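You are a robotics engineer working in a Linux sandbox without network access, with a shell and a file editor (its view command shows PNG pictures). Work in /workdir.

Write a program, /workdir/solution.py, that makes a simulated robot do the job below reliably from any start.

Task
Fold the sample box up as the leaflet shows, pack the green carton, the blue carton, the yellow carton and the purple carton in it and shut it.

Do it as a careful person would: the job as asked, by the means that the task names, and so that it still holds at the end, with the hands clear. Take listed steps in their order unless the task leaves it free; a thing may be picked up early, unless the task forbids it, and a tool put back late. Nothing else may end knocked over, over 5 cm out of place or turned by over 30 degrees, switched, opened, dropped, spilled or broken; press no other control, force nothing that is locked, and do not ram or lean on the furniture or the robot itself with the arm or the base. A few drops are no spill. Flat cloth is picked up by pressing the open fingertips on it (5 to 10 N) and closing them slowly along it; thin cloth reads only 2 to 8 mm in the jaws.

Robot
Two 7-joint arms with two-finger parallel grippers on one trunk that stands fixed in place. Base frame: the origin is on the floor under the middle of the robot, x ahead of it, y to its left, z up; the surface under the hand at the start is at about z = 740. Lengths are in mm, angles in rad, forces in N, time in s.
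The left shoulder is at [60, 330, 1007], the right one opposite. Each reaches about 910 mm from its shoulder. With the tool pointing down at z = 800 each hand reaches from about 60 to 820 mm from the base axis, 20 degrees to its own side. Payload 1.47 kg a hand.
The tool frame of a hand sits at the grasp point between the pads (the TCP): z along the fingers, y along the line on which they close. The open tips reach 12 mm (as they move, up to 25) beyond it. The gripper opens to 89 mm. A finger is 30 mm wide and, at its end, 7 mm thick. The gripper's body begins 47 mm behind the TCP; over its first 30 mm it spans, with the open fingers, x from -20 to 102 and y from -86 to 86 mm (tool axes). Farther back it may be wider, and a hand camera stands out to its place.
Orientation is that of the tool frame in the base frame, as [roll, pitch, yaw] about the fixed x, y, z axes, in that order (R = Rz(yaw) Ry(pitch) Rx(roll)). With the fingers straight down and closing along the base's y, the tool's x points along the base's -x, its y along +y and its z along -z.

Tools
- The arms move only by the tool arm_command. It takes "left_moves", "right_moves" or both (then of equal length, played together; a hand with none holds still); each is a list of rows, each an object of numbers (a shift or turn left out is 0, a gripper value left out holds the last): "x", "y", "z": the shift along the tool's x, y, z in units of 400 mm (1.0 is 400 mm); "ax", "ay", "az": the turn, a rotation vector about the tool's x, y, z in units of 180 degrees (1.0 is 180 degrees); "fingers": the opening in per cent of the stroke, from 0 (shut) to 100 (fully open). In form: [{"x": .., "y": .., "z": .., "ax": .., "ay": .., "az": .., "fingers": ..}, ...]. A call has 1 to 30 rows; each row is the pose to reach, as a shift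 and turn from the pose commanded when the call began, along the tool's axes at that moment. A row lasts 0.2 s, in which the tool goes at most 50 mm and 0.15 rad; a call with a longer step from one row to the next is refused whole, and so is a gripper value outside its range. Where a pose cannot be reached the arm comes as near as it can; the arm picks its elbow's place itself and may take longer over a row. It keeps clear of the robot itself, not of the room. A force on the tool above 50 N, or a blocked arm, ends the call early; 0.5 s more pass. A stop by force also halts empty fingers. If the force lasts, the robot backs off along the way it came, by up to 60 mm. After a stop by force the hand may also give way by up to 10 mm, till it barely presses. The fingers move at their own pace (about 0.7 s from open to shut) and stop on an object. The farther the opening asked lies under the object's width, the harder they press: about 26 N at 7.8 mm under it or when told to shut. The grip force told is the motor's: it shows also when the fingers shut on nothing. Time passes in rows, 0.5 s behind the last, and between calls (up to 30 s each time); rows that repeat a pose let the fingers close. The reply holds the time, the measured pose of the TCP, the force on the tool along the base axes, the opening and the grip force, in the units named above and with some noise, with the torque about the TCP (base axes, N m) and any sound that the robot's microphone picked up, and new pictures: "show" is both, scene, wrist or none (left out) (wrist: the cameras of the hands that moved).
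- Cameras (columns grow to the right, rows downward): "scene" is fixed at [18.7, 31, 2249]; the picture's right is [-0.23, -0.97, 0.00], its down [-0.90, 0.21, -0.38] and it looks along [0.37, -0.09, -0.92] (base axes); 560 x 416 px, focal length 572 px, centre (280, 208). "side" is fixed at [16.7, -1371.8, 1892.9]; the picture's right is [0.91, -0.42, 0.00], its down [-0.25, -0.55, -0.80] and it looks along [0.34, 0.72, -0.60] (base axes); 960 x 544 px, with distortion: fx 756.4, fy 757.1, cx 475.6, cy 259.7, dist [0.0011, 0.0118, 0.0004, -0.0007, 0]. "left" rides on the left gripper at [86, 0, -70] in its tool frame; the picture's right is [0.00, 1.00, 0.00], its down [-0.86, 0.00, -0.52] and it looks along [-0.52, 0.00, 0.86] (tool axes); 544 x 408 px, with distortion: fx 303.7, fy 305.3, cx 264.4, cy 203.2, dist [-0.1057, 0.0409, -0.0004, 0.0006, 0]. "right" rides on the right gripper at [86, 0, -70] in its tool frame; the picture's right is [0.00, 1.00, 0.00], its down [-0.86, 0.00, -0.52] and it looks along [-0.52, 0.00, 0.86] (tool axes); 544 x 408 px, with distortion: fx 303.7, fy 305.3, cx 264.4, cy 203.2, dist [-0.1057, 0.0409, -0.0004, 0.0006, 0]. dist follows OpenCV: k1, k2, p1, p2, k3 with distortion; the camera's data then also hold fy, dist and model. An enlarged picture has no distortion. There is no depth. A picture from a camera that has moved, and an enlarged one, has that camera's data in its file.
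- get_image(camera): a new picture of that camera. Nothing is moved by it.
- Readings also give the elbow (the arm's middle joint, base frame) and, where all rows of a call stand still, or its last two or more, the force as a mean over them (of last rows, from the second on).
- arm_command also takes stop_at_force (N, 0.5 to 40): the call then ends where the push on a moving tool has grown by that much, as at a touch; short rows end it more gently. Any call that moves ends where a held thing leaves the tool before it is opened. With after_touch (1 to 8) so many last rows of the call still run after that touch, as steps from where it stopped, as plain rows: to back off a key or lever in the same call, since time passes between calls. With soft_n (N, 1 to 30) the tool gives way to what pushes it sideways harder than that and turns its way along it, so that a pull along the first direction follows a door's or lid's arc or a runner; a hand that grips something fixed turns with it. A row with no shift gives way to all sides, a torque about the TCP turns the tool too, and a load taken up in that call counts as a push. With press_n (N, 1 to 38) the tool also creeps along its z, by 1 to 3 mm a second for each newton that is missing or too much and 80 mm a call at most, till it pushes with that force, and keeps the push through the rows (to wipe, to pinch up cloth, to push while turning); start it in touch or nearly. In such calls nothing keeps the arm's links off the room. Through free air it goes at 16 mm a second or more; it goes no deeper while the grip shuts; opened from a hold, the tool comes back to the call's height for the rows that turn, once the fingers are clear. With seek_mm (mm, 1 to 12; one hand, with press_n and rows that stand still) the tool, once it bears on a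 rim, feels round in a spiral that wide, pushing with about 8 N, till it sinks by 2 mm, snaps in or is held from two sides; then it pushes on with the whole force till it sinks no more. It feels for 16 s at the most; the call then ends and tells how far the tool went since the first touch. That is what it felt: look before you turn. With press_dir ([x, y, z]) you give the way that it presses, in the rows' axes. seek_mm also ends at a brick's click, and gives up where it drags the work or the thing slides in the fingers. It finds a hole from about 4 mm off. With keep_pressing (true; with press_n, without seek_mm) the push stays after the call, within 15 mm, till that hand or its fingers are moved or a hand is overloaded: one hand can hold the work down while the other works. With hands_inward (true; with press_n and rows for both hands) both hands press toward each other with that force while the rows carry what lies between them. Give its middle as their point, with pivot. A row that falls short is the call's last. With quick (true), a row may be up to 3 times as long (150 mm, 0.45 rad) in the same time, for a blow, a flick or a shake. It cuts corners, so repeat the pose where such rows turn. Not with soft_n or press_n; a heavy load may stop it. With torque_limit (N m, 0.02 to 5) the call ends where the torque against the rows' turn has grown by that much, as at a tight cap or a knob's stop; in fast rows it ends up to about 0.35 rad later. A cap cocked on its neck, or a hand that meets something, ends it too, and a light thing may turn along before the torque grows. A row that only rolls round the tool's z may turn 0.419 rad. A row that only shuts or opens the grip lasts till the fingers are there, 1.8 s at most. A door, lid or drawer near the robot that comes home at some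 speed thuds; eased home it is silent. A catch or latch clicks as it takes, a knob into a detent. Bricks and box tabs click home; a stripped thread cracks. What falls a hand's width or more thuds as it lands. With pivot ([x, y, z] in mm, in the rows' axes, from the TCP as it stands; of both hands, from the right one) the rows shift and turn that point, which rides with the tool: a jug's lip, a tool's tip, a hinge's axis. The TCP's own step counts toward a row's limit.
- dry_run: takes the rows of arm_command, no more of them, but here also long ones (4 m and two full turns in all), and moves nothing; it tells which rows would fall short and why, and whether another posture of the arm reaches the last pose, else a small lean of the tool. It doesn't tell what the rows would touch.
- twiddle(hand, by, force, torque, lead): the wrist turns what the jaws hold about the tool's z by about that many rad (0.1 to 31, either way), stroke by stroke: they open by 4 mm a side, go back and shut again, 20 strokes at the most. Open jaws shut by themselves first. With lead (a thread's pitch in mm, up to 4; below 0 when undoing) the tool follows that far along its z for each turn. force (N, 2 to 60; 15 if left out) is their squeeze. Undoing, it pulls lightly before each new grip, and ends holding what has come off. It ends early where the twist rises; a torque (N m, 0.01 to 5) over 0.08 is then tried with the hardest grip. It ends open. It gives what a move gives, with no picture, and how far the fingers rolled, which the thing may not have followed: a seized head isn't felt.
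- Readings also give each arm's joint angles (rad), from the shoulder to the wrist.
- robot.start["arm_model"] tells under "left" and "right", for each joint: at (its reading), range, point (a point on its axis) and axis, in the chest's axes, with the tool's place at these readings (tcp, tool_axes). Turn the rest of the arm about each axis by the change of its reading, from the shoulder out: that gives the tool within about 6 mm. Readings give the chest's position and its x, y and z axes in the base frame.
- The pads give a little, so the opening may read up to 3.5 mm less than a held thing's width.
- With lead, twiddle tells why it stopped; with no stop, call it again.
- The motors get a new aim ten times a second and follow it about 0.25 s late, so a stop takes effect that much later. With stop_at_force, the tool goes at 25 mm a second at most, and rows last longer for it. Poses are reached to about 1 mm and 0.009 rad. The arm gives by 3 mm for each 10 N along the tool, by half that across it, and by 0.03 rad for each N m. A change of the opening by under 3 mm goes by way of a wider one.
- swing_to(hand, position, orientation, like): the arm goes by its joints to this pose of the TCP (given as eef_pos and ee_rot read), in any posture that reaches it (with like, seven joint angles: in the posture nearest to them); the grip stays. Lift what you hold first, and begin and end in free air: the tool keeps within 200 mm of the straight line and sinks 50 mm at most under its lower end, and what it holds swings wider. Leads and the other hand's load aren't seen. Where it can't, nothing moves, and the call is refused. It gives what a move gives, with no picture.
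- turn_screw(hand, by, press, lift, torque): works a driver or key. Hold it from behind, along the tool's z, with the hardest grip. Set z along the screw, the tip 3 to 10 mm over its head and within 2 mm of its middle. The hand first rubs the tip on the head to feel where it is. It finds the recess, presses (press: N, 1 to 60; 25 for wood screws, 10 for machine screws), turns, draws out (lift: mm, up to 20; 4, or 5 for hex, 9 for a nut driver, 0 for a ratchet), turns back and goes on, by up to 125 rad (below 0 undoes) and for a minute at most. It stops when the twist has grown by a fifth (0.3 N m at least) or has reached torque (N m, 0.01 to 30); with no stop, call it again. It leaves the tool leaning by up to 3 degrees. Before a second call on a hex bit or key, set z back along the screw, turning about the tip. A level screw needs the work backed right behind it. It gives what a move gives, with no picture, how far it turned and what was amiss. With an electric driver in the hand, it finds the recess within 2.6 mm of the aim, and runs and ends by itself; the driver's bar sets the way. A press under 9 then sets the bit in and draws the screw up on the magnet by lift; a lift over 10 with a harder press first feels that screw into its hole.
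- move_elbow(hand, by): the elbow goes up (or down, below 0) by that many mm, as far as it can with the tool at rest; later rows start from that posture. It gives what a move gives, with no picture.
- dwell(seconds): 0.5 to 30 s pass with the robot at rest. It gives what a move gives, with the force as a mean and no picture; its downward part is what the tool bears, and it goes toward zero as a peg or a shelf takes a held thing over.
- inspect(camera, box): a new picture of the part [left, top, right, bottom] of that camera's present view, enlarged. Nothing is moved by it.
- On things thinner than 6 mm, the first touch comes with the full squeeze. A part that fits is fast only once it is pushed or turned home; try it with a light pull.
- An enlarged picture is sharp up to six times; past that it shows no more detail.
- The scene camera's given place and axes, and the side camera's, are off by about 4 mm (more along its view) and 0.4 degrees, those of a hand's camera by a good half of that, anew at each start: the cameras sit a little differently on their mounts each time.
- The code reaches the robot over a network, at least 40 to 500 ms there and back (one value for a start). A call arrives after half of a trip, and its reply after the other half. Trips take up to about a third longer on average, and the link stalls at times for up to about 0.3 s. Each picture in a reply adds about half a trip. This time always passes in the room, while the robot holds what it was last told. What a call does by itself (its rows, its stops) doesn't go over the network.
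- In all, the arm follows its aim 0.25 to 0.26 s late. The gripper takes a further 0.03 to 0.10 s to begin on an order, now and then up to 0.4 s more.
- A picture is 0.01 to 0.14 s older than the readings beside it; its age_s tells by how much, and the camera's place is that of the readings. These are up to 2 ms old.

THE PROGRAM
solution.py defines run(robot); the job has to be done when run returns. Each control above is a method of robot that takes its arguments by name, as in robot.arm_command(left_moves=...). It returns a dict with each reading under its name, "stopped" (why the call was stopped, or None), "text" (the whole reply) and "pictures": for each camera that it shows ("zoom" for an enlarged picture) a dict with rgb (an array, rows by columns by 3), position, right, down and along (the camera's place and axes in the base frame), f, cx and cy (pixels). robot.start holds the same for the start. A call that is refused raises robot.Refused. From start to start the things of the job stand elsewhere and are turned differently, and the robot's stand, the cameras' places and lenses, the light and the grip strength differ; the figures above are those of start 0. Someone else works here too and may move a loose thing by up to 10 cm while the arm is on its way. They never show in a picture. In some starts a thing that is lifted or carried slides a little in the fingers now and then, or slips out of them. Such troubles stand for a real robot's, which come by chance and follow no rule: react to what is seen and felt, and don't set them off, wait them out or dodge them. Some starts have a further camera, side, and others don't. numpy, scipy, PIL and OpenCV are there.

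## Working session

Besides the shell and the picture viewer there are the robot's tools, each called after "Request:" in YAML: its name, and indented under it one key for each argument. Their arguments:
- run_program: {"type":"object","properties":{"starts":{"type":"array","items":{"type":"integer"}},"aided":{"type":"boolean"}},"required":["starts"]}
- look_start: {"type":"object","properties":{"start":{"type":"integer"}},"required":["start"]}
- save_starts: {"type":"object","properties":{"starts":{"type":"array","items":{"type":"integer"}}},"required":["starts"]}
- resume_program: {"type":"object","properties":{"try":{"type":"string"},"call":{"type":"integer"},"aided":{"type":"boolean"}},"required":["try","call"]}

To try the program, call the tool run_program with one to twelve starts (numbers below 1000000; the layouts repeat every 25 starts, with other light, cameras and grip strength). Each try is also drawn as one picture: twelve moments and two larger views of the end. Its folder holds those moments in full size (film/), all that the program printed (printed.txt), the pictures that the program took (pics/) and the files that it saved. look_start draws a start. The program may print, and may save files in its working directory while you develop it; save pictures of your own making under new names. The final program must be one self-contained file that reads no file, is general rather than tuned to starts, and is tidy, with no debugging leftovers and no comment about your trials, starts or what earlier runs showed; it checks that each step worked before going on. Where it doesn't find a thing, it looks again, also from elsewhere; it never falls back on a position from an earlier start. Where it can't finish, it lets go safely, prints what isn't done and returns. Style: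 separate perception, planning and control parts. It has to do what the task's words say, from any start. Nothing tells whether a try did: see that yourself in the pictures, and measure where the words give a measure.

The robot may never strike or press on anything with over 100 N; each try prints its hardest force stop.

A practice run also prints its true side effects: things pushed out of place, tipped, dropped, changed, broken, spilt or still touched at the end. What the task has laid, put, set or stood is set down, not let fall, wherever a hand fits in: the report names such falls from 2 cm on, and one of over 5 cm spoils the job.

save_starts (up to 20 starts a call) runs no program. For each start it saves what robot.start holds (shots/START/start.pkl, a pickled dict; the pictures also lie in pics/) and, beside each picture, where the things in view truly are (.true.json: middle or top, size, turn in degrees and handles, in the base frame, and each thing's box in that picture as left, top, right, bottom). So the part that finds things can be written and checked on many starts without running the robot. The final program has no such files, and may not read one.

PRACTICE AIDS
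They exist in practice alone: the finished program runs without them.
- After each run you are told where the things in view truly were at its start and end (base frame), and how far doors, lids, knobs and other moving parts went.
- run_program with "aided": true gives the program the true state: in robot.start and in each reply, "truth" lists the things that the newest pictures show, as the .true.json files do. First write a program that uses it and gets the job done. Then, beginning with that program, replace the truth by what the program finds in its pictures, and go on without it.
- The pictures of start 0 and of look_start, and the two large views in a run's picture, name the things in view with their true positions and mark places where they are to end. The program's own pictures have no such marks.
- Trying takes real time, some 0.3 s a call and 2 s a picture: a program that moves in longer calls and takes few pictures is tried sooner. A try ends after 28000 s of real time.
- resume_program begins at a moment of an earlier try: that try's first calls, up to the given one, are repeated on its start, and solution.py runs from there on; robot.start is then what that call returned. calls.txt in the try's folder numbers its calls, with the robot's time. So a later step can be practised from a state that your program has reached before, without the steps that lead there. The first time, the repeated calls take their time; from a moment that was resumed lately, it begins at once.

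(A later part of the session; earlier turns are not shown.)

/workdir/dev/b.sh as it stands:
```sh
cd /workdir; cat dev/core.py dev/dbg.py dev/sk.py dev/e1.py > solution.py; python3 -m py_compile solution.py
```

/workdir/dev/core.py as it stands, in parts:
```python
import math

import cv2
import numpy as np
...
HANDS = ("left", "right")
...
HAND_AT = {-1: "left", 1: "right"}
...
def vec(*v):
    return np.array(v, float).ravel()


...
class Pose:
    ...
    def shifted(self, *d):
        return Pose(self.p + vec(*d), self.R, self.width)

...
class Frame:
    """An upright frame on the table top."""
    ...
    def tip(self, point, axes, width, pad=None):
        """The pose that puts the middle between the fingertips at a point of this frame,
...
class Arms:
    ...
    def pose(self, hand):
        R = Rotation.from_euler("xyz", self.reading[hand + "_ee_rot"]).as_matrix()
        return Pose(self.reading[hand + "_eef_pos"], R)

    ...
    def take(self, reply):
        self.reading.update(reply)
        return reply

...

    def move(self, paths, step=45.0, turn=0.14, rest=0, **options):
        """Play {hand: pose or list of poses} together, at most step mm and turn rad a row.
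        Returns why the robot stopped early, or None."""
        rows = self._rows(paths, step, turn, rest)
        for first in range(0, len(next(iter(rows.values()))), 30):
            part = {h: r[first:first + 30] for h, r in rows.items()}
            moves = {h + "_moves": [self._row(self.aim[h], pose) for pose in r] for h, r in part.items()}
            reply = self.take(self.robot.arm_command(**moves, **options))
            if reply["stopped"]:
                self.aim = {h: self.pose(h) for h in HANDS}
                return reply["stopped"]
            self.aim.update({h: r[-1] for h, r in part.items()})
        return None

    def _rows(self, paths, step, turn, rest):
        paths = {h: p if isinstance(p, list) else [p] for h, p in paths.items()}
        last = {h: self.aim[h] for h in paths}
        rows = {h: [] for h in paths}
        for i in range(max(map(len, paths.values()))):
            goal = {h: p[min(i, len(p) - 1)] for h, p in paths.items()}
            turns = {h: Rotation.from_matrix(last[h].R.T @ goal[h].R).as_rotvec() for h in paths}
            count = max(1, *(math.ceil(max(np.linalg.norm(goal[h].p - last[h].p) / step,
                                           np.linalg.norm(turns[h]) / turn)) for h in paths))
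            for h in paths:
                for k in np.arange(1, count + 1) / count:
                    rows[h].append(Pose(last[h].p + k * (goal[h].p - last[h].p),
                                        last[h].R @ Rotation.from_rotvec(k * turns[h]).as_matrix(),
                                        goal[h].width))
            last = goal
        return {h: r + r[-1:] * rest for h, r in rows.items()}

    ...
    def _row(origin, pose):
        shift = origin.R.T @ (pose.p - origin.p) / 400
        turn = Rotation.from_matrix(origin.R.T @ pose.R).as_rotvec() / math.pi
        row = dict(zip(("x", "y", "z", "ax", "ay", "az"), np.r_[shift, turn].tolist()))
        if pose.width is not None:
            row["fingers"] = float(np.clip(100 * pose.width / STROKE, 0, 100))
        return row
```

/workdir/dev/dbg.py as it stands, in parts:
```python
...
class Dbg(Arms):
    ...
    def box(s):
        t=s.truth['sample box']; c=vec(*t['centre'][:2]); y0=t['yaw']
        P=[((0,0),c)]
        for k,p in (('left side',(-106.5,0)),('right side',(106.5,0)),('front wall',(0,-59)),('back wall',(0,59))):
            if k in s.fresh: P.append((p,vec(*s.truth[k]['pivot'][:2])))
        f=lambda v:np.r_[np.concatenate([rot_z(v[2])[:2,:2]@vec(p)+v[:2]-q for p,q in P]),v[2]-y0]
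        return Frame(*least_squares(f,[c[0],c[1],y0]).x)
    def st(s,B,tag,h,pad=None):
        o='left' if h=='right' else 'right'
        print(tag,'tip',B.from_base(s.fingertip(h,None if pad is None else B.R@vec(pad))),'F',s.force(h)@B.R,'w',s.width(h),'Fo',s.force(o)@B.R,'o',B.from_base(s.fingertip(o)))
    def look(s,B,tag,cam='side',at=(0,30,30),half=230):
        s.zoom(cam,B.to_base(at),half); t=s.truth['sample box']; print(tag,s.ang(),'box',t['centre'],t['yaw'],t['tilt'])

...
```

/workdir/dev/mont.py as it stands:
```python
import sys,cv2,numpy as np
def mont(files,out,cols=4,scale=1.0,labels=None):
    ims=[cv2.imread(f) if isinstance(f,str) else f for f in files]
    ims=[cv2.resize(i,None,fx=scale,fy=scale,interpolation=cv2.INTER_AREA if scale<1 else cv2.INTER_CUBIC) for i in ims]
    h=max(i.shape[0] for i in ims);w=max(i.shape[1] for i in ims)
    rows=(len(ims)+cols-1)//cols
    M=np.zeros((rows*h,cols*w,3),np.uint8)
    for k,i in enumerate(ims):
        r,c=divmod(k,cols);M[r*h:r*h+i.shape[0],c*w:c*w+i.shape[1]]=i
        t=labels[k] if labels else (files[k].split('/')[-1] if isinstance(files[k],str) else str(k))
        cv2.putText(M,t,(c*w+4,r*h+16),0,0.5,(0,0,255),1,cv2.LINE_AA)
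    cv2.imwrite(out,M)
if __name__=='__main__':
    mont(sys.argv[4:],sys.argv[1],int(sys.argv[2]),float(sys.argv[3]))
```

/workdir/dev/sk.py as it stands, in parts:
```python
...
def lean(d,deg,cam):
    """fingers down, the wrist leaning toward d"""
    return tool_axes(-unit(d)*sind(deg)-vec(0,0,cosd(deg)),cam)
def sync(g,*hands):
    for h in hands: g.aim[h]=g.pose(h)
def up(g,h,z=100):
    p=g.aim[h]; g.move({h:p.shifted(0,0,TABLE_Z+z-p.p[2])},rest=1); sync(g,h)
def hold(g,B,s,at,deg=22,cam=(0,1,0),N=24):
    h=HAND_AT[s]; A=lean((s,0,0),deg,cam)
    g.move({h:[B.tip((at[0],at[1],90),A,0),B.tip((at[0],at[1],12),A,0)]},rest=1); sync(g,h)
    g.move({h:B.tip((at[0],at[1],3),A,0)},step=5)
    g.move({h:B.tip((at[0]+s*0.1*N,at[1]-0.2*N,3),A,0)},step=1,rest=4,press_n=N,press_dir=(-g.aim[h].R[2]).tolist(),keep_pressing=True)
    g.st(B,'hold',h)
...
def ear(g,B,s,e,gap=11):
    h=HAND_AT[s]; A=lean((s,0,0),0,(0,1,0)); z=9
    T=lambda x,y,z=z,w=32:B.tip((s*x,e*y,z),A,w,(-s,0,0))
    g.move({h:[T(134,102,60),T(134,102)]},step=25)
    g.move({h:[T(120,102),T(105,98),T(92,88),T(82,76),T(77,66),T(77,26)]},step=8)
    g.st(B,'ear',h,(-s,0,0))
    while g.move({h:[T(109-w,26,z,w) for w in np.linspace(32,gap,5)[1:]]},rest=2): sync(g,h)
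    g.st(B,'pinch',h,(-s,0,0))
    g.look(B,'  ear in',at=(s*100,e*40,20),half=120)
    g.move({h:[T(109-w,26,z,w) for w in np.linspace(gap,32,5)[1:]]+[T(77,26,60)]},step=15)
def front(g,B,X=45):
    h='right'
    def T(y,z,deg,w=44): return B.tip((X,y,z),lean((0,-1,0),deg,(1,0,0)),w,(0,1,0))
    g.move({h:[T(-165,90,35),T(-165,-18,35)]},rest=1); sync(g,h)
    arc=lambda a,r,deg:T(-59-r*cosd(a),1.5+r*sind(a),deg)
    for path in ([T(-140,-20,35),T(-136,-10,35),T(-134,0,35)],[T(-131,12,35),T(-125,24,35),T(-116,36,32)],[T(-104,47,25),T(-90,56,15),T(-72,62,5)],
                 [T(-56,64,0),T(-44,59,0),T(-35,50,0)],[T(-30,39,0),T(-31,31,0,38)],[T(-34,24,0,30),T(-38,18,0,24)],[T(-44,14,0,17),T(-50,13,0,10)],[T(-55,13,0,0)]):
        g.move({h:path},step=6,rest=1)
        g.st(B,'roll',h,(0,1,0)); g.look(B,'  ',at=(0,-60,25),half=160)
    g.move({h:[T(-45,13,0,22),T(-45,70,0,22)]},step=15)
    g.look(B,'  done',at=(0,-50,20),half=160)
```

```bash
cd /workdir; cut -c1-200 runs/018_start0/printed.txt | head -48; ls runs/018_start0/pics | grep png | tr '\n' ' '; cat runs/018_start0/calls.txt | cut -c1-100 | head -70
```

```text
   ! taken
squeeze tip [   1.  -133.3    0.6] F [ 0.  -6.2  0.3] w 61.0 Fo [0.5 6.4 2.9] o [ -0.9 197.7   2.6]
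squeeze tip [ -0.8 228.6   0.7] F [0.5 6.4 2.9] w 61.8 Fo [ 0.  -6.2  0.3] o [   0.7 -102.9    2.4]
there tip [   0.9 -132.4    0.7] F [-0.1 -5.7  2.6] w 61.0 Fo [0.6 5.8 0.1] o [ -0.5 199.5   4.4]
there tip [ -0.3 230.    2.5] F [0.6 5.8 0.1] w 61.2 Fo [-0.1 -5.7  2.6] o [   0.8 -102.     2.4]
   ! taken
want 460.7659812842323 13.234018715767732 -135.0 got [461.0, 13.0, 742.0] -135.0
squeeze tip [-141.    29.9    1.4] F [-5.4 -0.9 -0.9] w 61.3 Fo [ 7.4 -0.6  3.9] o [110.4  29.8   2.1]
squeeze tip [141.1  29.7   0.6] F [ 7.4 -0.6  3.9] w 61.5 Fo [-5.4 -0.9 -0.9] o [-110.4   29.9    3.3]
there tip [-141.    30.2    0.7] F [-8.2  0.6  1.1] w 61.4 Fo [ 6.9 -1.   2.6] o [110.5  30.4   2.4]
there tip [141.2  30.3   0.6] F [ 6.9 -1.   2.6] w 61.5 Fo [-8.2  0.6  1.1] o [-110.3   30.2    2.7]
   ! taken
want 447.0 -20.000000000000004 -90.0 got [447.0, -20.0, 742.0] -90.0
hold tip [-35.    1.    3.3] F [-1.1 -1.2 23. ] w 0.0 Fo [ 0.4 -0.3  0. ] o [121.5  29.8  91.5]
held bw=0 rbe=0 lbe=0 rs=0 ls=0 fw=0 rfe=0 iw=-0 wt=-0 lfe=0 box [448.0, -21.0, 741.0] -90.0 0
edge tip [139.9   1.6   0.7] F [13.9  0.5  4.8] w 47.4 Fo [-2.6 -1.6 23.8] o [-36.3   0.1   3.3]
lift tip [121.5   1.5  30.7] F [10.4 -2.2  9.1] w 47.2 Fo [-4.6 -1.  24.6] o [-37.3   0.2   3.5]
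over tip [78.8  1.9 11.7] F [ 5.2 -4.1 12.2] w 46.8 Fo [-3.4 -2.5 23.9] o [-37.3   0.5   3.5]
  bw=0 rbe=-76 lbe=0 rs=159 ls=0 fw=0 rfe=-76 iw=-0 wt=-0 lfe=0 box [448.0, -19.0, 741.0] -90.0 0
hold tip [35.4  0.5  3.3] F [ 1.6 -0.6 23.5] w 0.0 Fo [-0.7  0.2 -0.4] o [-156.6   -6.4   84.1]
held bw=0 rbe=-42 lbe=0 rs=94 ls=0 fw=0 rfe=-42 iw=-0 wt=-0 lfe=0 box [446.0, -18.0, 741.0] -90.0 0
edge tip [-140.4    0.8    0.7] F [-13.5  -0.4   4.8] w 47.5 Fo [ 1.7 -1.  23.6] o [38.7  2.5  3.3]
lift tip [-122.7    0.6   30.1] F [-10.8  -2.4   9.4] w 47.0 Fo [ 3.5 -0.6 24.1] o [39.9  2.2  3.3]
over tip [-79.9   1.1  11.4] F [-5.9 -5.1 12.5] w 47.3 Fo [ 4.2 -0.1 24. ] o [40.   2.5  3.3]
  bw=0 rbe=-42 lbe=-76 rs=94 ls=159 fw=0 rfe=-42 iw=-0 wt=-0 lfe=-76 box [447.0, -20.0, 741.0] -90.0 0
rest bw=0 rbe=-42 lbe=-42 rs=94 ls=94 fw=0 rfe=-42 iw=-0 wt=-0 lfe=-42 box [447.0, -19.0, 741.0] -90.0 0
ear tip [-77.9  25.8   9.1] F [ 1.6  1.  -0.6] w 32.1 Fo [ 3.5 -1.5 23.1] o [38.3  2.   3.3]
pinch tip [-98.4  25.8   8.5] F [0.3 0.1 0.1] w 10.7 Fo [ 2.6  0.1 24. ] o [38.3  2.   3.3]
  ear in bw=0 rbe=-42 llw=0 lbe=-20 rs=94 ls=94 fw=0 rfe=-42 wt=-0 lfe=-42 box [446.0, -19.0, 741.0] -90.0 0
ear tip [-78.  -25.6   8.9] F [0.1 0.3 0.4] w 32.4 Fo [ 3.2 -0.8 24.7] o [38.2  2.2  3.3]
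pinch tip [-98.3 -25.6   9.6] F [-0.5 -0.1  0.4] w 11.1 Fo [ 3.3 -0.4 23.8] o [38.2  2.2  3.3]
  ear in bw=0 rbe=-42 lbe=-20 rs=94 ls=93 fw=0 rfe=-42 iw=-0 wt=-0 lfe=-22 box [447.0, -19.0, 741.0] -90.0 0
hold tip [-34.6  20.4   3.1] F [-2.1 -0.5 26.6] w 0.0 Fo [-0.3  0.1  0.5] o [158.9  -4.   85.5]
held lid=-0 bw=0 rbe=-42 lbe=-20 rs=94 ls=93 fw=0 rfe=-42 wt=-0 lfe=-22 box [444.0, -21.0, 741.0] -90.0 0
ear tip [77.4 26.   8.9] F [-0.   0.4 -0.6] w 31.8 Fo [-2.1 -1.2 24.6] o [-35.8  22.7   3.1]
pinch tip [98.4 25.8  8.1] F [ 0.3 -0.1 -0.6] w 10.8 Fo [-1.8 -0.8 25.1] o [-35.7  22.7   3.1]
  ear in rlw=0 bw=0 rbe=-18 lbe=-20 rs=94 ls=93 fw=0 rfe=-42 wt=-0 lfe=-22 box [444.0, -21.0, 741.0] -90.0 0
ear tip [ 76.9 -26.4   8.7] F [-0.   0.5  0.4] w 31.7 Fo [-1.5 -0.6 24.9] o [-35.7  22.9   3.1]
pinch tip [ 97.8 -26.    9.1] F [-0.4  0.4 -0.1] w 11.0 Fo [-2.2 -0.4 24.3] o [-35.6  22.9   3.1]
  ear in lid=-0 bw=0 rbe=-18 lbe=-20 rs=94 ls=93 fw=0 rfe=-16 wt=-0 lfe=-22 box [444.0, -21.0, 741.0] -90.0 0
ears lid=-0 bw=0 rbe=-18 lbe=-20 rs=94 ls=93 fw=0 rfe=-16 wt=-0 lfe=-22 box [444.0, -21.0, 741.0] -90.0 0
   ! right hand out of reach, approached as far as the arm can: row 13 (row 13: the arm would meet the robot's body; short by 31.0 mm and 0.0 rad)
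   ! right hand out of reach, approached as far as the arm can: row 1 (row 1: the arm would meet the robot's body; short by 5.0 mm and 0.0 rad)
roll tip [  45.3 -164.8   85.4] F [-0.4 -0.1 -0.4] w 43.9 Fo [-2.   0.2 24.7] o [-35.5  22.9   3.1]
   lid=-0 bw=0 llw=0 lbe=-20 rs=94 ls=93 fw=0 iw=-0 wt=-0 lfe=-22 box [444.0, -21.0, 741.0] -90.0 0
roll tip [  46.  -147.2  120.5] F [-0.5  0.2  0.9] w 43.9 Fo [-1.5 -1.1 25.2] o [-35.4  22.9   3.1]
   lid=-0 bw=0 llw=0 lbe=-20 rs=94 ls=93 fw=0 iw=-0 wt=-0 lfe=-22 box [444.0, -21.0, 741.0] -90.0 0
roll tip [  46.  -102.5  147. ] F [-0.1  0.2  0. ] w 43.9 Fo [-1.4  0.2 24.5] o [-35.4  22.9   3.1]
000_left.png 000_right.png 000_scene.png 000_side.png 004_scene.png 010_scene.png 017_scene.png 022_zoom.png 031_zoom.png 040_zoom.png 049_zoom.png 051_zoom.png 057_zoom.png 063_zoom.png 072_zoom.png 077_zoom.png 083_zoom.png 086_zoom.png 089_zoom.png 092_zoom.png 094_zoom.png 096_zoom.png 099_zoom.png 101_zoom.png 103_zoom.png 105_zoom.png 107_zoom.png 1 3.6 s swing_to
2 7.3 s swing_to
3 7.4 s get_image
4 10.0 s arm_command
5 12.2 s arm_command
6 15.7 s arm_command
7 17.6 s arm_command
8 17.7 s get_image
9 21.6 s arm_command
10 24.1 s arm_command
11 27.6 s arm_command
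12 29.4 s arm_command
13 29.6 s get_image
14 31.5 s arm_command
15 32.7 s arm_command
16 35.4 s arm_command
17 35.5 s inspect
18 37.2 s arm_command
19 39.5 s arm_command
20 43.0 s arm_command
21 49.5 s arm_command
22 56.2 s dwell
23 56.3 s inspect
24 58.9 s arm_command
25 60.4 s arm_command
26 61.6 s arm_command
27 63.2 s arm_command
28 64.5 s arm_command
29 67.2 s arm_command
30 67.3 s inspect
31 69.1 s arm_command
32 71.6 s arm_command
33 75.0 s arm_command
34 81.6 s arm_command
35 88.3 s dwell
36 88.4 s inspect
37 91.0 s arm_command
38 91.3 s inspect
39 93.7 s arm_command
40 97.8 s arm_command
41 99.6 s arm_command
42 99.8 s inspect
43 102.1 s arm_command
44 104.6 s arm_command
45 108.5 s arm_command
46 110.3 s arm_command
47 110.5 s inspect
48 112.8 s arm_command
49 114.3 s arm_command
50 115.5 s arm_command
51 117.4 s arm_command
52 118.5 s arm_command
53 121.1 s arm_command
54 121.3 s inspect
55 123.7 s arm_command
56 127.7 s arm_command
57 129.6 s arm_command
58 129.8 s inspect
59 132.2 s arm_command
60 135.5 s arm_command
61 140.1 s arm_command
62 141.9 s arm_command
63 142.1 s inspect
64 144.5 s arm_command
65 144.6 s inspect
66 148.8 s arm_command
67 149.8 s arm_command
68 150.0 s inspect
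69 152.8 s arm_command
70 152.9 s inspect
```

View /workdir/runs/018_start0/film.png

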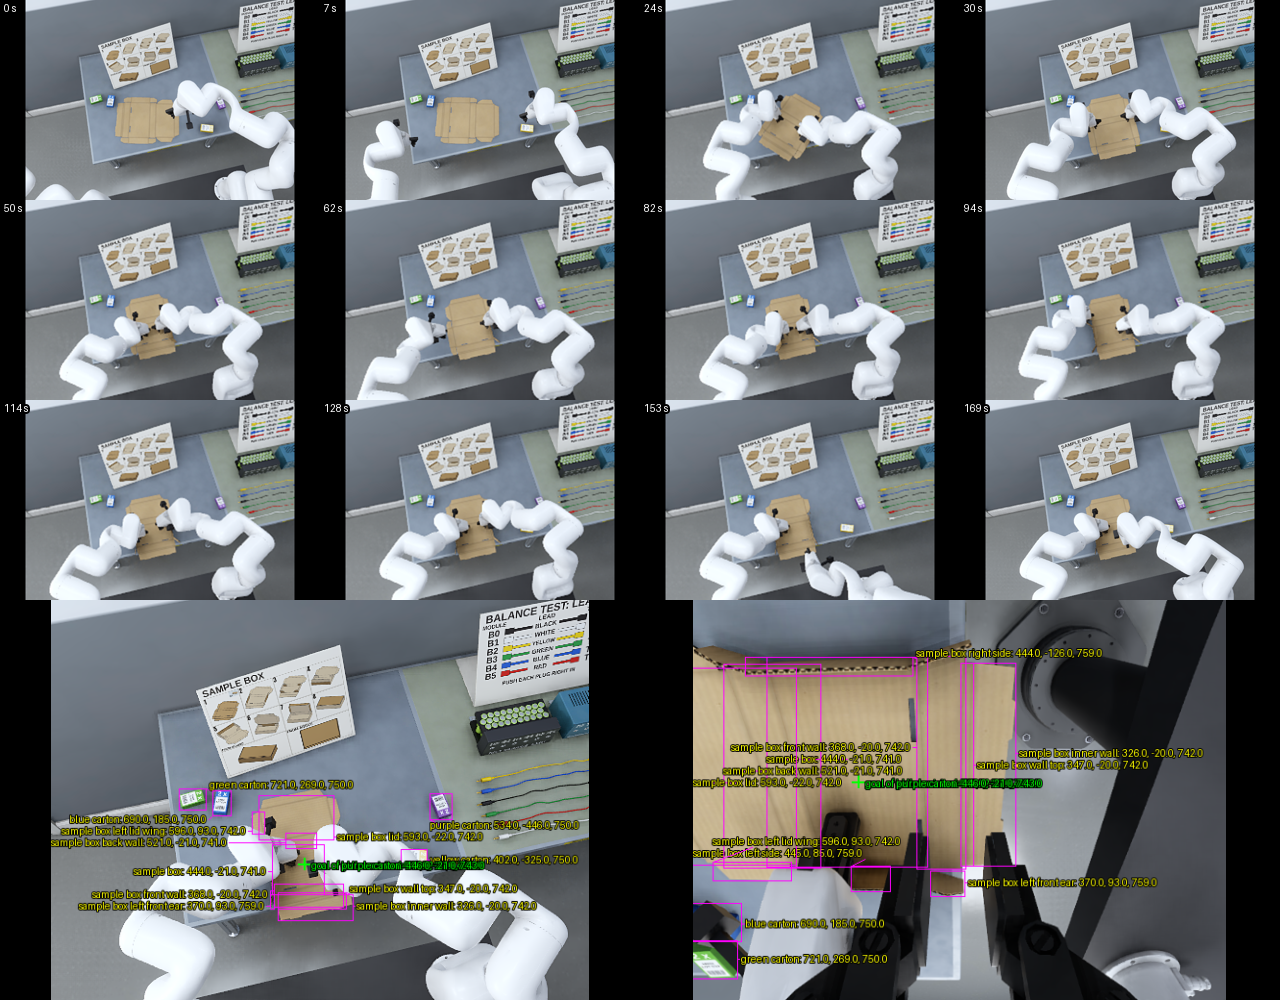

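```bash
cd /workdir
python3 - <<'EOF'
s=open('/workdir/dev/sk.py').read()
s=s.replace("""    g.move({h:[T(134,102,60),T(134,102)]},step=25)
    g.move({h:[T(120,102),T(105,98),T(92,88),T(82,76),T(77,66),T(77,26)]},step=8)""","""    g.move({h:[T(158,90,60),T(158,90)]},step=25)
    g.move({h:[T(125,95),T(105,95),T(92,88),T(82,76),T(77,66),T(77,26)]},step=9)""")
s=s[:s.index("def front(")]+'''def unhold(g,B,s,N=24,z=110):
    h=HAND_AT[s]; p=g.aim[h].shifted(B.R@vec(-s*0.1*N,0.2*N,0.58*N))
    g.move({h:p},step=5); up(g,h,z+14)
def front1(g,B,X=45):
    h='right'
    def T(y,z,deg=8,w=60): return B.tip((X,y,z),lean((0,-1,0),deg,(1,0,0)),w,(0,-1,0))
    g.move({h:[T(-150,90),T(-150,10)]},rest=1); sync(g,h)
def front1(g,B,X=58):
    h='right'
    def T(y,z,deg=10,w=88): return B.tip((X,y,z),lean((0,-1,0),deg,(1,0,0)),w,(0,-1,0))
    g.move({h:[T(-150,90),T(-150,10)]},rest=1); sync(g,h)
    for path in ([T(-146,-9),T(-128,-9)],[T(-127,1),T(-124,12),T(-119,23)],[T(-111,34),T(-100,44),T(-88,51)],[T(-74,56),T(-58,58),T(-52,58)]):
        g.move({h:path},step=6,rest=1)
        g.st(B,'raise',h,(0,-1,0)); g.look(B,'  ',at=(0,-60,25),half=160)
    g.move({h:[T(-80,54),T(-125,45),T(-125,90)]},step=15)
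    g.look(B,'  rest',at=(0,-60,25),half=160)
def front2(g,B,X=45):
    h='right'
    def T(y,z,w=44): return B.tip((X,y,z),lean((0,-1,0),0,(1,0,0)),w,(0,1,0))
    g.move({h:[T(-140,90),T(-140,38)]})
    for path in ([T(-120,40),T(-104,49),T(-90,56),T(-72,62)],
                 [T(-56,64),T(-44,59),T(-35,50)],[T(-30,39),T(-31,31,38)],[T(-34,24,30),T(-38,18,24)],[T(-44,14,17),T(-50,13,10)],[T(-55,13,0)]):
        while g.move({h:path},step=6,rest=1): path=path[-1:]
        g.st(B,'roll',h,(0,1,0)); g.look(B,'  ',at=(0,-60,25),half=160)
    g.move({h:[T(-45,13,22),T(-45,70,22)]},step=15)
    g.look(B,'  done',at=(0,-50,20),half=160)
'''
open('/workdir/dev/sk.py','w').write(s)
EOF
cat > dev/e1.py <<'EOF'

def run(robot):
    g=Dbg(robot); B=g.box()
    ear(g,B,-1,1); ear(g,B,-1,-1)
    unhold(g,B,1); g.move({'right':g.aim['right'].shifted(0,-120,0)})
    g.look(B,'unheld'); B=g.box()
    hold(g,B,-1,(-35,20)); g.look(B,'held'); B=g.box()
    ear(g,B,1,1); ear(g,B,1,-1); g.look(B,'ears'); B=g.box()
    front1(g,B); front2(g,B)
    for x in (290,250,220,190):
        for deg in (0,10,20):
            p=Frame(x,-60,-90).tip((0,0,-12),lean((0,-1,0),deg,(1,0,0)),88,(0,-1,0))
            r=robot.dry_run(right_moves=[g._row(g.aim['right'],p.shifted(0,0,100)),g._row(g.aim['right'],p)])
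            print(x,deg,r['text'][:200].replace('\n',' '))
EOF
sh dev/b.sh
```

```text
(no output)
```

Request:
resume_program:
  try: "018_start0"
  call: 38
  aided: true

```text
start 0: the program ran to its end; ended at 185 s after 69 calls; force stops 0; side effects: sb box is still touched; sb box inner is still touched; picture: runs/019_start0/film.png
truly, at the start (base frame, mm): sample box middle [542.0, 40.0, 742.0], turned 166.0 degrees; green carton middle [721.0, 269.0, 750.0], turned -174.0 degrees; sample box inside top [541.0, 38.0, 743.0], turned 166.0 degrees; blue carton middle [690.0, 185.0, 750.0], turned -108.0 degrees; yellow carton middle [402.0, -325.0, 750.0], turned 160.0 degrees; purple carton middle [534.0, -446.0, 750.0], turned 95.0 degrees; sample box lid flap middle [490.0, -169.0, 742.0], turned to -0.0 degrees (shut 90.0, open 0.0); sample box right lid wing middle [394.0, -78.0, 742.0], turned to 0.0 degrees (shut 90.0, open 0.0); sample box lid middle [506.0, -104.0, 742.0], turned to 0.0 degrees (shut 90.0, open 0.0); sample box back wall middle [523.0, -35.0, 742.0], turned to -0.0 degrees (shut 90.0, open 0.0); sample box right back ear middle [403.0, -4.0, 742.0], turned to 0.0 degrees (shut 90.0, open 0.0); sample box left lid wing middle [616.0, -134.0, 742.0], turned to 0.0 degrees (shut 90.0, open 0.0); sample box left back ear middle [643.0, -64.0, 742.0], turned to 0.0 degrees (shut 90.0, open 0.0); sample box right side middle [421.0, 70.0, 742.0], turned to -0.0 degrees (shut 90.0, open 0.0); sample box left side middle [662.0, 10.0, 742.0], turned to -0.0 degrees (shut 90.0, open 0.0); sample box front wall middle [560.0, 114.0, 742.0], turned to -0.0 degrees (shut 90.0, open 0.0)
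truly, at the end (base frame, mm): sample box middle [451.0, -21.0, 741.0], turned -88.0 degrees; green carton middle [721.0, 269.0, 750.0], turned -174.0 degrees; sample box inside top [453.0, -21.0, 743.0], turned -88.0 degrees; blue carton middle [690.0, 185.0, 750.0], turned -108.0 degrees; yellow carton middle [402.0, -325.0, 750.0], turned 160.0 degrees; purple carton middle [534.0, -446.0, 750.0], turned 95.0 degrees; sample box inner wall middle [401.0, -22.0, 791.0], turned to 4.3 degrees (shut 90.0, open 0.0); sample box wall top middle [386.0, -23.0, 778.0], turned to 59.5 degrees (shut 90.0, open 0.0); sample box right front ear middle [399.0, -108.0, 759.0], turned to 91.1 degrees (shut 90.0, open 0.0); sample box front wall middle [388.0, -23.0, 759.0], turned to 75.5 degrees (shut 90.0, open 0.0); sample box left back ear middle [503.0, 68.0, 759.0], turned to 92.2 degrees (shut 90.0, open 0.0); sample box left side middle [448.0, 87.0, 759.0], turned to 87.7 degrees (shut 90.0, open 0.0); sample box back wall middle [528.0, -18.0, 741.0], turned to 0.2 degrees (shut 90.0, open 0.0); sample box left front ear middle [393.0, 64.0, 760.0], turned to 91.2 degrees (shut 90.0, open 0.0); sample box right side middle [455.0, -127.0, 759.0], turned to 88.7 degrees (shut 90.0, open 0.0); sample box right back ear middle [509.0, -106.0, 759.0], turned to 91.2 degrees (shut 90.0, open 0.0)
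truly, parts that move: sample box lid flap turns from 90 (shut) to 0 (open) degrees: -0 at the start, -0 to -0 on the way, -0 at the end; sample box right lid wing turns from 90 (shut) to 0 (open) degrees: 0 at the start, 0 to 0.1 on the way, 0 at the end; sample box lid turns from 90 (shut) to 0 (open) degrees: 0 at the start, -0.1 to 0.5 on the way, -0.1 at the end; sample box back wall turns from 90 (shut) to 0 (open) degrees: -0 at the start, -0 to 0.3 on the way, 0.2 at the end; sample box right back ear turns from 90 (shut) to 0 (open) degrees: 0 at the start, -75.9 to 171 on the way, 91.2 at the end; sample box left lid wing turns from 90 (shut) to 0 (open) degrees: 0 at the start, 0 to 0 on the way, 0 at the end; sample box left back ear turns from 90 (shut) to 0 (open) degrees: 0 at the start, -75.4 to 171.3 on the way, 92.2 at the end; sample box right side turns from 90 (shut) to 0 (open) degrees: -0 at the start, -0 to 159.5 on the way, 88.7 at the end
8 -6.4  0.1] w 88.7 Fo [ 0.6  1.3 23.8] o [-34.2  22.3   3.3]
   rs=89 ls=88 bw=0 fw=13 lfe=91 lbe=92 rbe=91 rfe=91 wt=10 iw=8 box [450.0, -21.0, 741.0] -89.0 0
raise tip [ 58.1 -91.4  51.5] F [ 0.8 -5.5  3. ] w 88.7 Fo [-0.4  2.5 23.8] o [-34.6  23.2   3.2]
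   rs=89 ls=88 bw=0 fw=32 lfe=91 lbe=92 rbe=91 rfe=91 wt=36 iw=13 box [451.0, -21.0, 741.0] -88.0 0
raise tip [ 58.  -53.8  59.5] F [-1.1 -2.7  4.4] w 88.7 Fo [ 0.1  2.4 23.7] o [-34.6  23.2   3.2]
   rs=89 ls=88 bw=0 fw=75 lfe=91 lbe=92 rbe=91 rfe=91 wt=30 iw=8 box [451.0, -21.0, 741.0] -88.0 0
  rest ls=88 bw=0 fw=36 lfe=91 lbe=92 rbe=91 rfe=91 wt=16 iw=1 lid=-0 box [451.0, -21.0, 741.0] -88.0 0
roll tip [ 45.2 -73.   62.2] F [ 0.4 -1.7 -1.6] w 43.0 Fo [ 0.2  0.9 23.8] o [-34.5  23.    3.2]
   rs=89 ls=88 bw=0 fw=74 lfe=91 lbe=92 rbe=91 rfe=91 wt=22 iw=3 box [451.0, -21.0, 741.0] -88.0 0
roll tip [ 44.9 -33.4  53. ] F [-1.1 -1.3  5.5] w 43.9 Fo [ 0.2  2.4 24.7] o [-34.5  23.    3.2]
   rs=89 ls=88 bw=0 fw=91 lfe=91 lbe=92 rbe=91 rfe=91 wt=42 iw=11 box [451.0, -21.0, 741.0] -88.0 0
roll tip [ 44.4 -25.7  35.8] F [0.  0.9 7.8] w 40.5 Fo [ 0.3  2.3 24.1] o [-34.5  23.    3.2]
   rs=89 ls=88 bw=0 fw=91 lfe=91 lbe=92 rbe=91 rfe=91 wt=61 iw=11 box [451.0, -21.0, 741.0] -88.0 0
   ! stopped in row 4 (right hand): the held thing left the tool; the commanded pose is now the measured one
roll tip [ 43.8 -32.1  22.2] F [ 0.3 -0.  11.3] w 29.3 Fo [-0.2  2.7 23.2] o [-34.5  22.9   3.2]
   rs=89 ls=88 bw=0 fw=90 lfe=91 lbe=92 rbe=91 rfe=91 wt=58 iw=3 box [451.0, -21.0, 741.0] -88.0 0
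roll tip [ 44.  -34.9  19.7] F [ 3.5  0.8 16.5] w 29.3 Fo [-0.1  1.  24.2] o [-34.5  22.9   3.2]
   rs=89 ls=88 bw=0 fw=84 lfe=91 lbe=92 rbe=91 rfe=91 wt=78 iw=3 box [451.0, -21.0, 741.0] -88.0 0
roll tip [ 43.9 -35.4  19.2] F [ 3.4  0.4 16.2] w 29.3 Fo [-0.1  1.3 22.7] o [-34.5  22.9   3.2]
   rs=89 ls=88 bw=0 fw=83 lfe=91 lbe=92 rbe=91 rfe=91 wt=80 iw=3 box [451.0, -21.0, 741.0] -88.0 0
   ! stopped in row 4 (right hand): the held thing left the tool; the commanded pose is now the measured one
  done rs=89 ls=88 bw=0 fw=75 lfe=91 lbe=92 rbe=91 rfe=91 wt=59 iw=4 box [451.0, -21.0, 741.0] -88.0 0
290 0 every row is in reach
290 10 every row is in reach
290 20 every row is in reach
250 0 every row is in reach
250 10 every row is in reach
250 20 every row is in reach
220 0 every row is in reach
220 10 every row is in reach
220 20 every row is in reach
190 0 every row is in reach
190 10 every row is in reach
190 20 every row is in reach
```

```bash
cd /workdir; cut -c1-200 runs/019_start0/printed.txt | head -24; cd runs/019_start0/pics; f=$(ls *zoom.png | tail -12); python3 /workdir/dev/mont.py /tmp/m.png 3 0.55 $f; cat ../calls.txt | tail -42 | tr '\n' ';'
```

```text
ear tip [-76.9  26.8   9.5] F [ 1.3 -0.4 -0.7] w 32.3 Fo [ 4.1 -0.4 24.7] o [37.3  2.1  3.1]
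pinch tip [-98.8  27.6   8.7] F [ 0.1 -0.3 -0.5] w 11.0 Fo [ 3.   0.2 23.6] o [37.1  2.2  3.1]
   ! taken
  ear in rs=94 ls=89 bw=0 fw=0 lfe=-42 lbe=171 rbe=-42 rfe=-42 wt=-0 llw=0 box [446.0, -20.0, 741.0] -90.0 0
ear tip [-77.4 -25.4   9.2] F [-0.2 -0.2 -0.2] w 31.6 Fo [ 2.6 -1.7 24.7] o [37.   2.1  3.1]
pinch tip [-98.7 -25.7   9.2] F [-0.7  0.1 -0.2] w 10.6 Fo [ 2.6 -1.1 24. ] o [37.   2.1  3.1]
  ear in rs=94 ls=90 bw=0 fw=0 lfe=171 lbe=92 rbe=-42 rfe=-42 wt=-0 iw=-0 box [446.0, -20.0, 741.0] -90.0 0
unheld rs=94 ls=88 bw=0 fw=0 lfe=91 lbe=92 rbe=-42 rfe=-42 wt=-0 iw=-0 box [446.0, -20.0, 741.0] -90.0 0
hold tip [-34.1  20.3   3.1] F [-2.4 -1.8 24.9] w 0.0 Fo [ 0.   1.2 -1.2] o [155.5   1.7  90. ]
held rs=94 ls=88 bw=0 fw=0 lfe=91 lbe=92 rbe=-42 rfe=-42 wt=-0 lid=-0 box [447.0, -20.0, 741.0] -90.0 0
ear tip [76.9 26.7  8.9] F [-0.1 -0.3 -0.4] w 31.9 Fo [-1.8 -1.2 24.8] o [-34.5  19.4   3.1]
pinch tip [98.3 26.6  8.2] F [-0.7  0.5  0.1] w 10.2 Fo [-0.9 -1.9 24.6] o [-34.5  19.5   3.1]
  ear in rs=90 ls=88 bw=0 fw=0 lfe=91 lbe=92 rbe=171 rfe=-42 wt=-0 rlw=0 box [447.0, -20.0, 741.0] -90.0 0
ear tip [ 77.3 -25.5   8.9] F [-0.6 -0.3 -0.3] w 32.3 Fo [-1.2 -2.5 24.2] o [-34.4  19.6   3.1]
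pinch tip [ 98.4 -25.8   8.5] F [-0.  -0.3 -0.2] w 10.8 Fo [-2.2 -1.4 24.8] o [-34.4  19.6   3.1]
  ear in rs=90 ls=88 bw=0 fw=0 lfe=91 lbe=92 rbe=91 rfe=171 wt=-0 lid=-0 box [447.0, -20.0, 741.0] -90.0 0
ears rs=89 ls=88 bw=0 fw=0 lfe=91 lbe=92 rbe=91 rfe=91 wt=-0 lid=-0 box [447.0, -20.0, 741.0] -90.0 0
raise tip [  57.2 -134.9   -5.8] F [ -0.  -11.5   8.7] w 90.1 Fo [-0.4 -0.1 22.9] o [-34.5  21.    3.3]
   rs=93 ls=88 bw=0 fw=0 lfe=91 lbe=92 rbe=91 rfe=98 wt=-0 iw=-0 box [449.0, -20.0, 741.0] -89.0 0
raise tip [  59.4 -124.3   22.4] F [ 1.8 -6.4  0.1] w 88.7 Fo [ 0.6  1.3 23.8] o [-34.2  22.3   3.3]
   rs=89 ls=88 bw=0 fw=13 lfe=91 lbe=92 rbe=91 rfe=91 wt=10 iw=8 box [450.0, -21.0, 741.0] -89.0 0
raise tip [ 58.1 -91.4  51.5] F [ 0.8 -5.5  3. ] w 88.7 Fo [-0.4  2.5 23.8] o [-34.6  23.2   3.2]
   rs=89 ls=88 bw=0 fw=32 lfe=91 lbe=92 rbe=91 rfe=91 wt=36 iw=13 box [451.0, -21.0, 741.0] -88.0 0
raise tip [ 58.  -53.8  59.5] F [-1.1 -2.7  4.4] w 88.7 Fo [ 0.1  2.4 23.7] o [-34.6  23.2   3.2]
66 144.4 s inspect;67 146.8 s arm_command;68 146.9 s inspect;69 150.8 s arm_command;70 153.1 s arm_command;71 153.3 s inspect;72 155.6 s arm_command;73 155.8 s inspect;74 158.6 s arm_command;75 158.7 s inspect;76 161.1 s arm_command;77 161.2 s inspect;78 163.8 s arm_command;79 163.9 s inspect;80 165.7 s arm_command;81 169.5 s arm_command;82 169.7 s inspect;83 172.5 s arm_command;84 172.6 s inspect;85 174.6 s arm_command;86 174.7 s inspect;87 176.7 s arm_command;88 178.0 s arm_command;89 178.1 s inspect;90 179.6 s arm_command;91 179.7 s inspect;92 180.9 s arm_command;93 181.0 s inspect;94 182.5 s arm_command;95 182.6 s inspect;96 183.1 s dry_run;97 183.2 s dry_run;98 183.4 s dry_run;99 183.5 s dry_run;100 183.7 s dry_run;101 183.9 s dry_run;102 184.0 s dry_run;103 184.2 s dry_run;104 184.4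 s dry_run;105 184.5 s dry_run;106 184.7 s dry_run;107 184.8 s dry_run;
```

View /tmp/m.png

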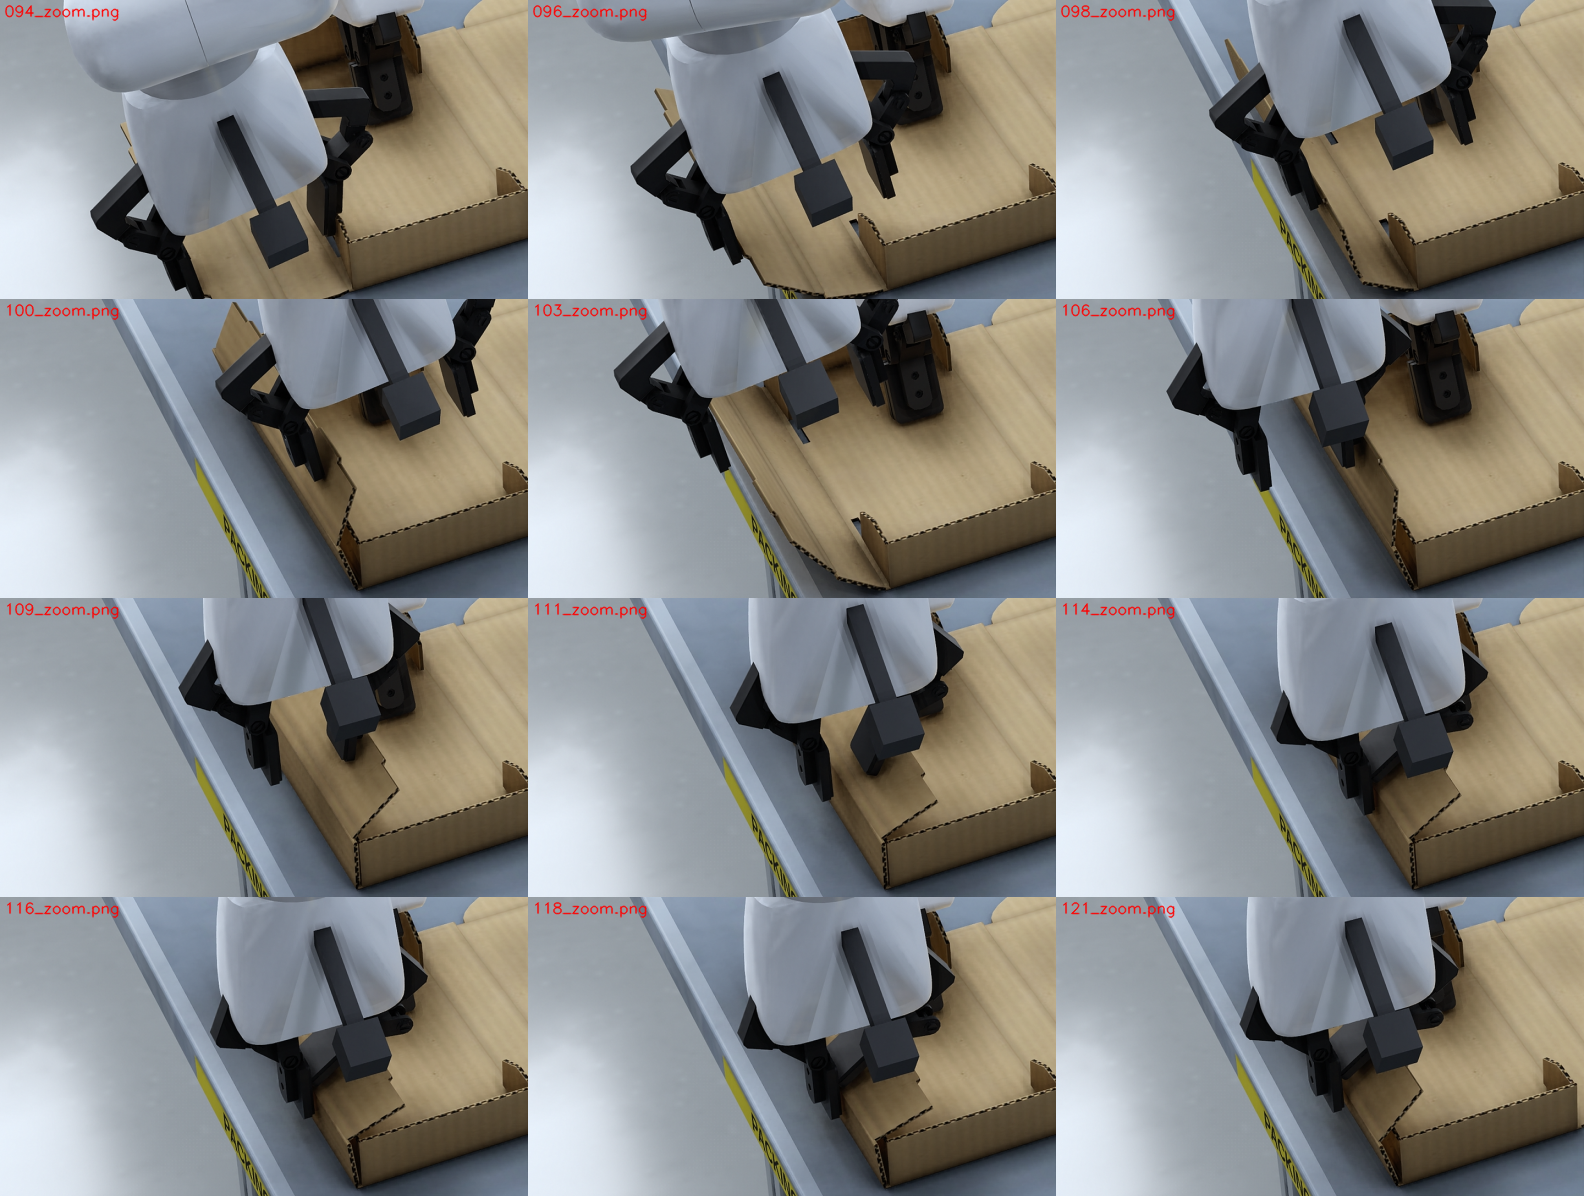

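```bash
cd /workdir
python3 - <<'EOF'
s=open('/workdir/dev/core.py').read()
old=s[s.index("    def move(self"):s.index("    def _rows(")]
new='''    def move(self, paths, step=45.0, turn=0.14, rest=0, carrying=False, **options):
        """Play {hand: pose or list of poses} together, at most step mm and turn rad a row.
        Card that springs out from between the fingers ends a call too; unless something is
        being carried, the move then goes on. Returns why the robot stopped early, or None."""
        rows = self._rows(paths, step, turn, rest)
        while len(next(iter(rows.values()))):
            part = {h: r[:30] for h, r in rows.items()}
            moves = {h + "_moves": [self._row(self.aim[h], pose) for pose in r] for h, r in part.items()}
            reply = self.take(self.robot.arm_command(**moves, **options))
            stop = reply["stopped"]
            if not stop:
                self.aim.update({h: r[-1] for h, r in part.items()})
                rows = {h: r[30:] for h, r in rows.items()}
                continue
            self.settle(*HANDS)
            if carrying or "left the tool" not in stop:
                return stop
            done = int(re.search(r"row (\\d+)", reply["text"]).group(1))
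            rows = self._rows({h: r[min(done, len(r) - 1):] for h, r in rows.items()}, step + 1, turn + 0.005, 0)
        return None

    def settle(self, *hands):
        """Take the measured pose as the commanded one."""
        self.aim.update({h: self.pose(h) for h in hands})

'''
s=s.replace(old,new).replace("import math\n","import math\nimport re\n")
open('/workdir/dev/core.py','w').write(s)
s=open('/workdir/dev/sk.py').read()
s=s[:s.index("def front1(")]+'''def front1(g,B,X=45):
    h='right'
    def T(y,z,deg=15,w=70): return B.tip((X,y,z),lean((0,-1,0),deg,(1,0,0)),w,(0,-1,0))
    g.move({h:[T(-155,90),T(-155,20)]},rest=1); sync(g,h)
    for path in ([T(-146,-11),T(-129,-11)],[T(-128,0),T(-125,11),T(-120,22),T(-112,33),T(-101,43),T(-88,51),T(-74,57,10),T(-58,61,5,60)],
                 [T(-45,60,-5,50),T(-35,53,-15,44)],[T(-28,44,-25,44),T(-26,35,-25,44)],[T(-28,27,-25,40),T(-31,21,-25,36)]):
        g.move({h:path},step=7,rest=1)
        g.st(B,'raise',h,(0,-1,0)); g.look(B,'  ',at=(0,-60,25),half=160)
    g.move({h:[T(-28,38,-25,44),T(-40,58,-15,50),T(-70,66,0,60),T(-100,66,10,70),T(-105,100,10,70)]},step=15)
    g.look(B,'  rest',at=(0,-60,25),half=160)
def front2(g,B,X=45):
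    h='right'
    def T(y,z,w=44,deg=25): return B.tip((X,y,z),lean((0,-1,0),deg,(1,0,0)),w,(0,1,0))
    g.move({h:[T(-100,100),T(-100,62)]})
    for path in ([T(-75,64),T(-58,62),T(-44,57)],[T(-34,48),T(-29,38,38)],[T(-30,30,34),T(-33,23,29,20)],[T(-38,17,23,15),T(-44,14,17,10)],[T(-50,13,10,5)],[T(-55,13,0,0)]):
        g.move({h:path},step=6,rest=1)
        g.st(B,'roll',h,(0,1,0)); g.look(B,'  ',at=(0,-60,25),half=160)
    g.move({h:[T(-45,13,22,0),T(-45,70,22,0)]},step=15)
    g.look(B,'  done',at=(0,-50,20),half=160)
'''
open('/workdir/dev/sk.py','w').write(s)
EOF
cat > dev/e1.py <<'EOF'

def run(robot):
    g=Dbg(robot); B=g.box()
    front1(g,B); B=g.box(); front2(g,B)
EOF
sh dev/b.sh
```

```text
(no output)
```

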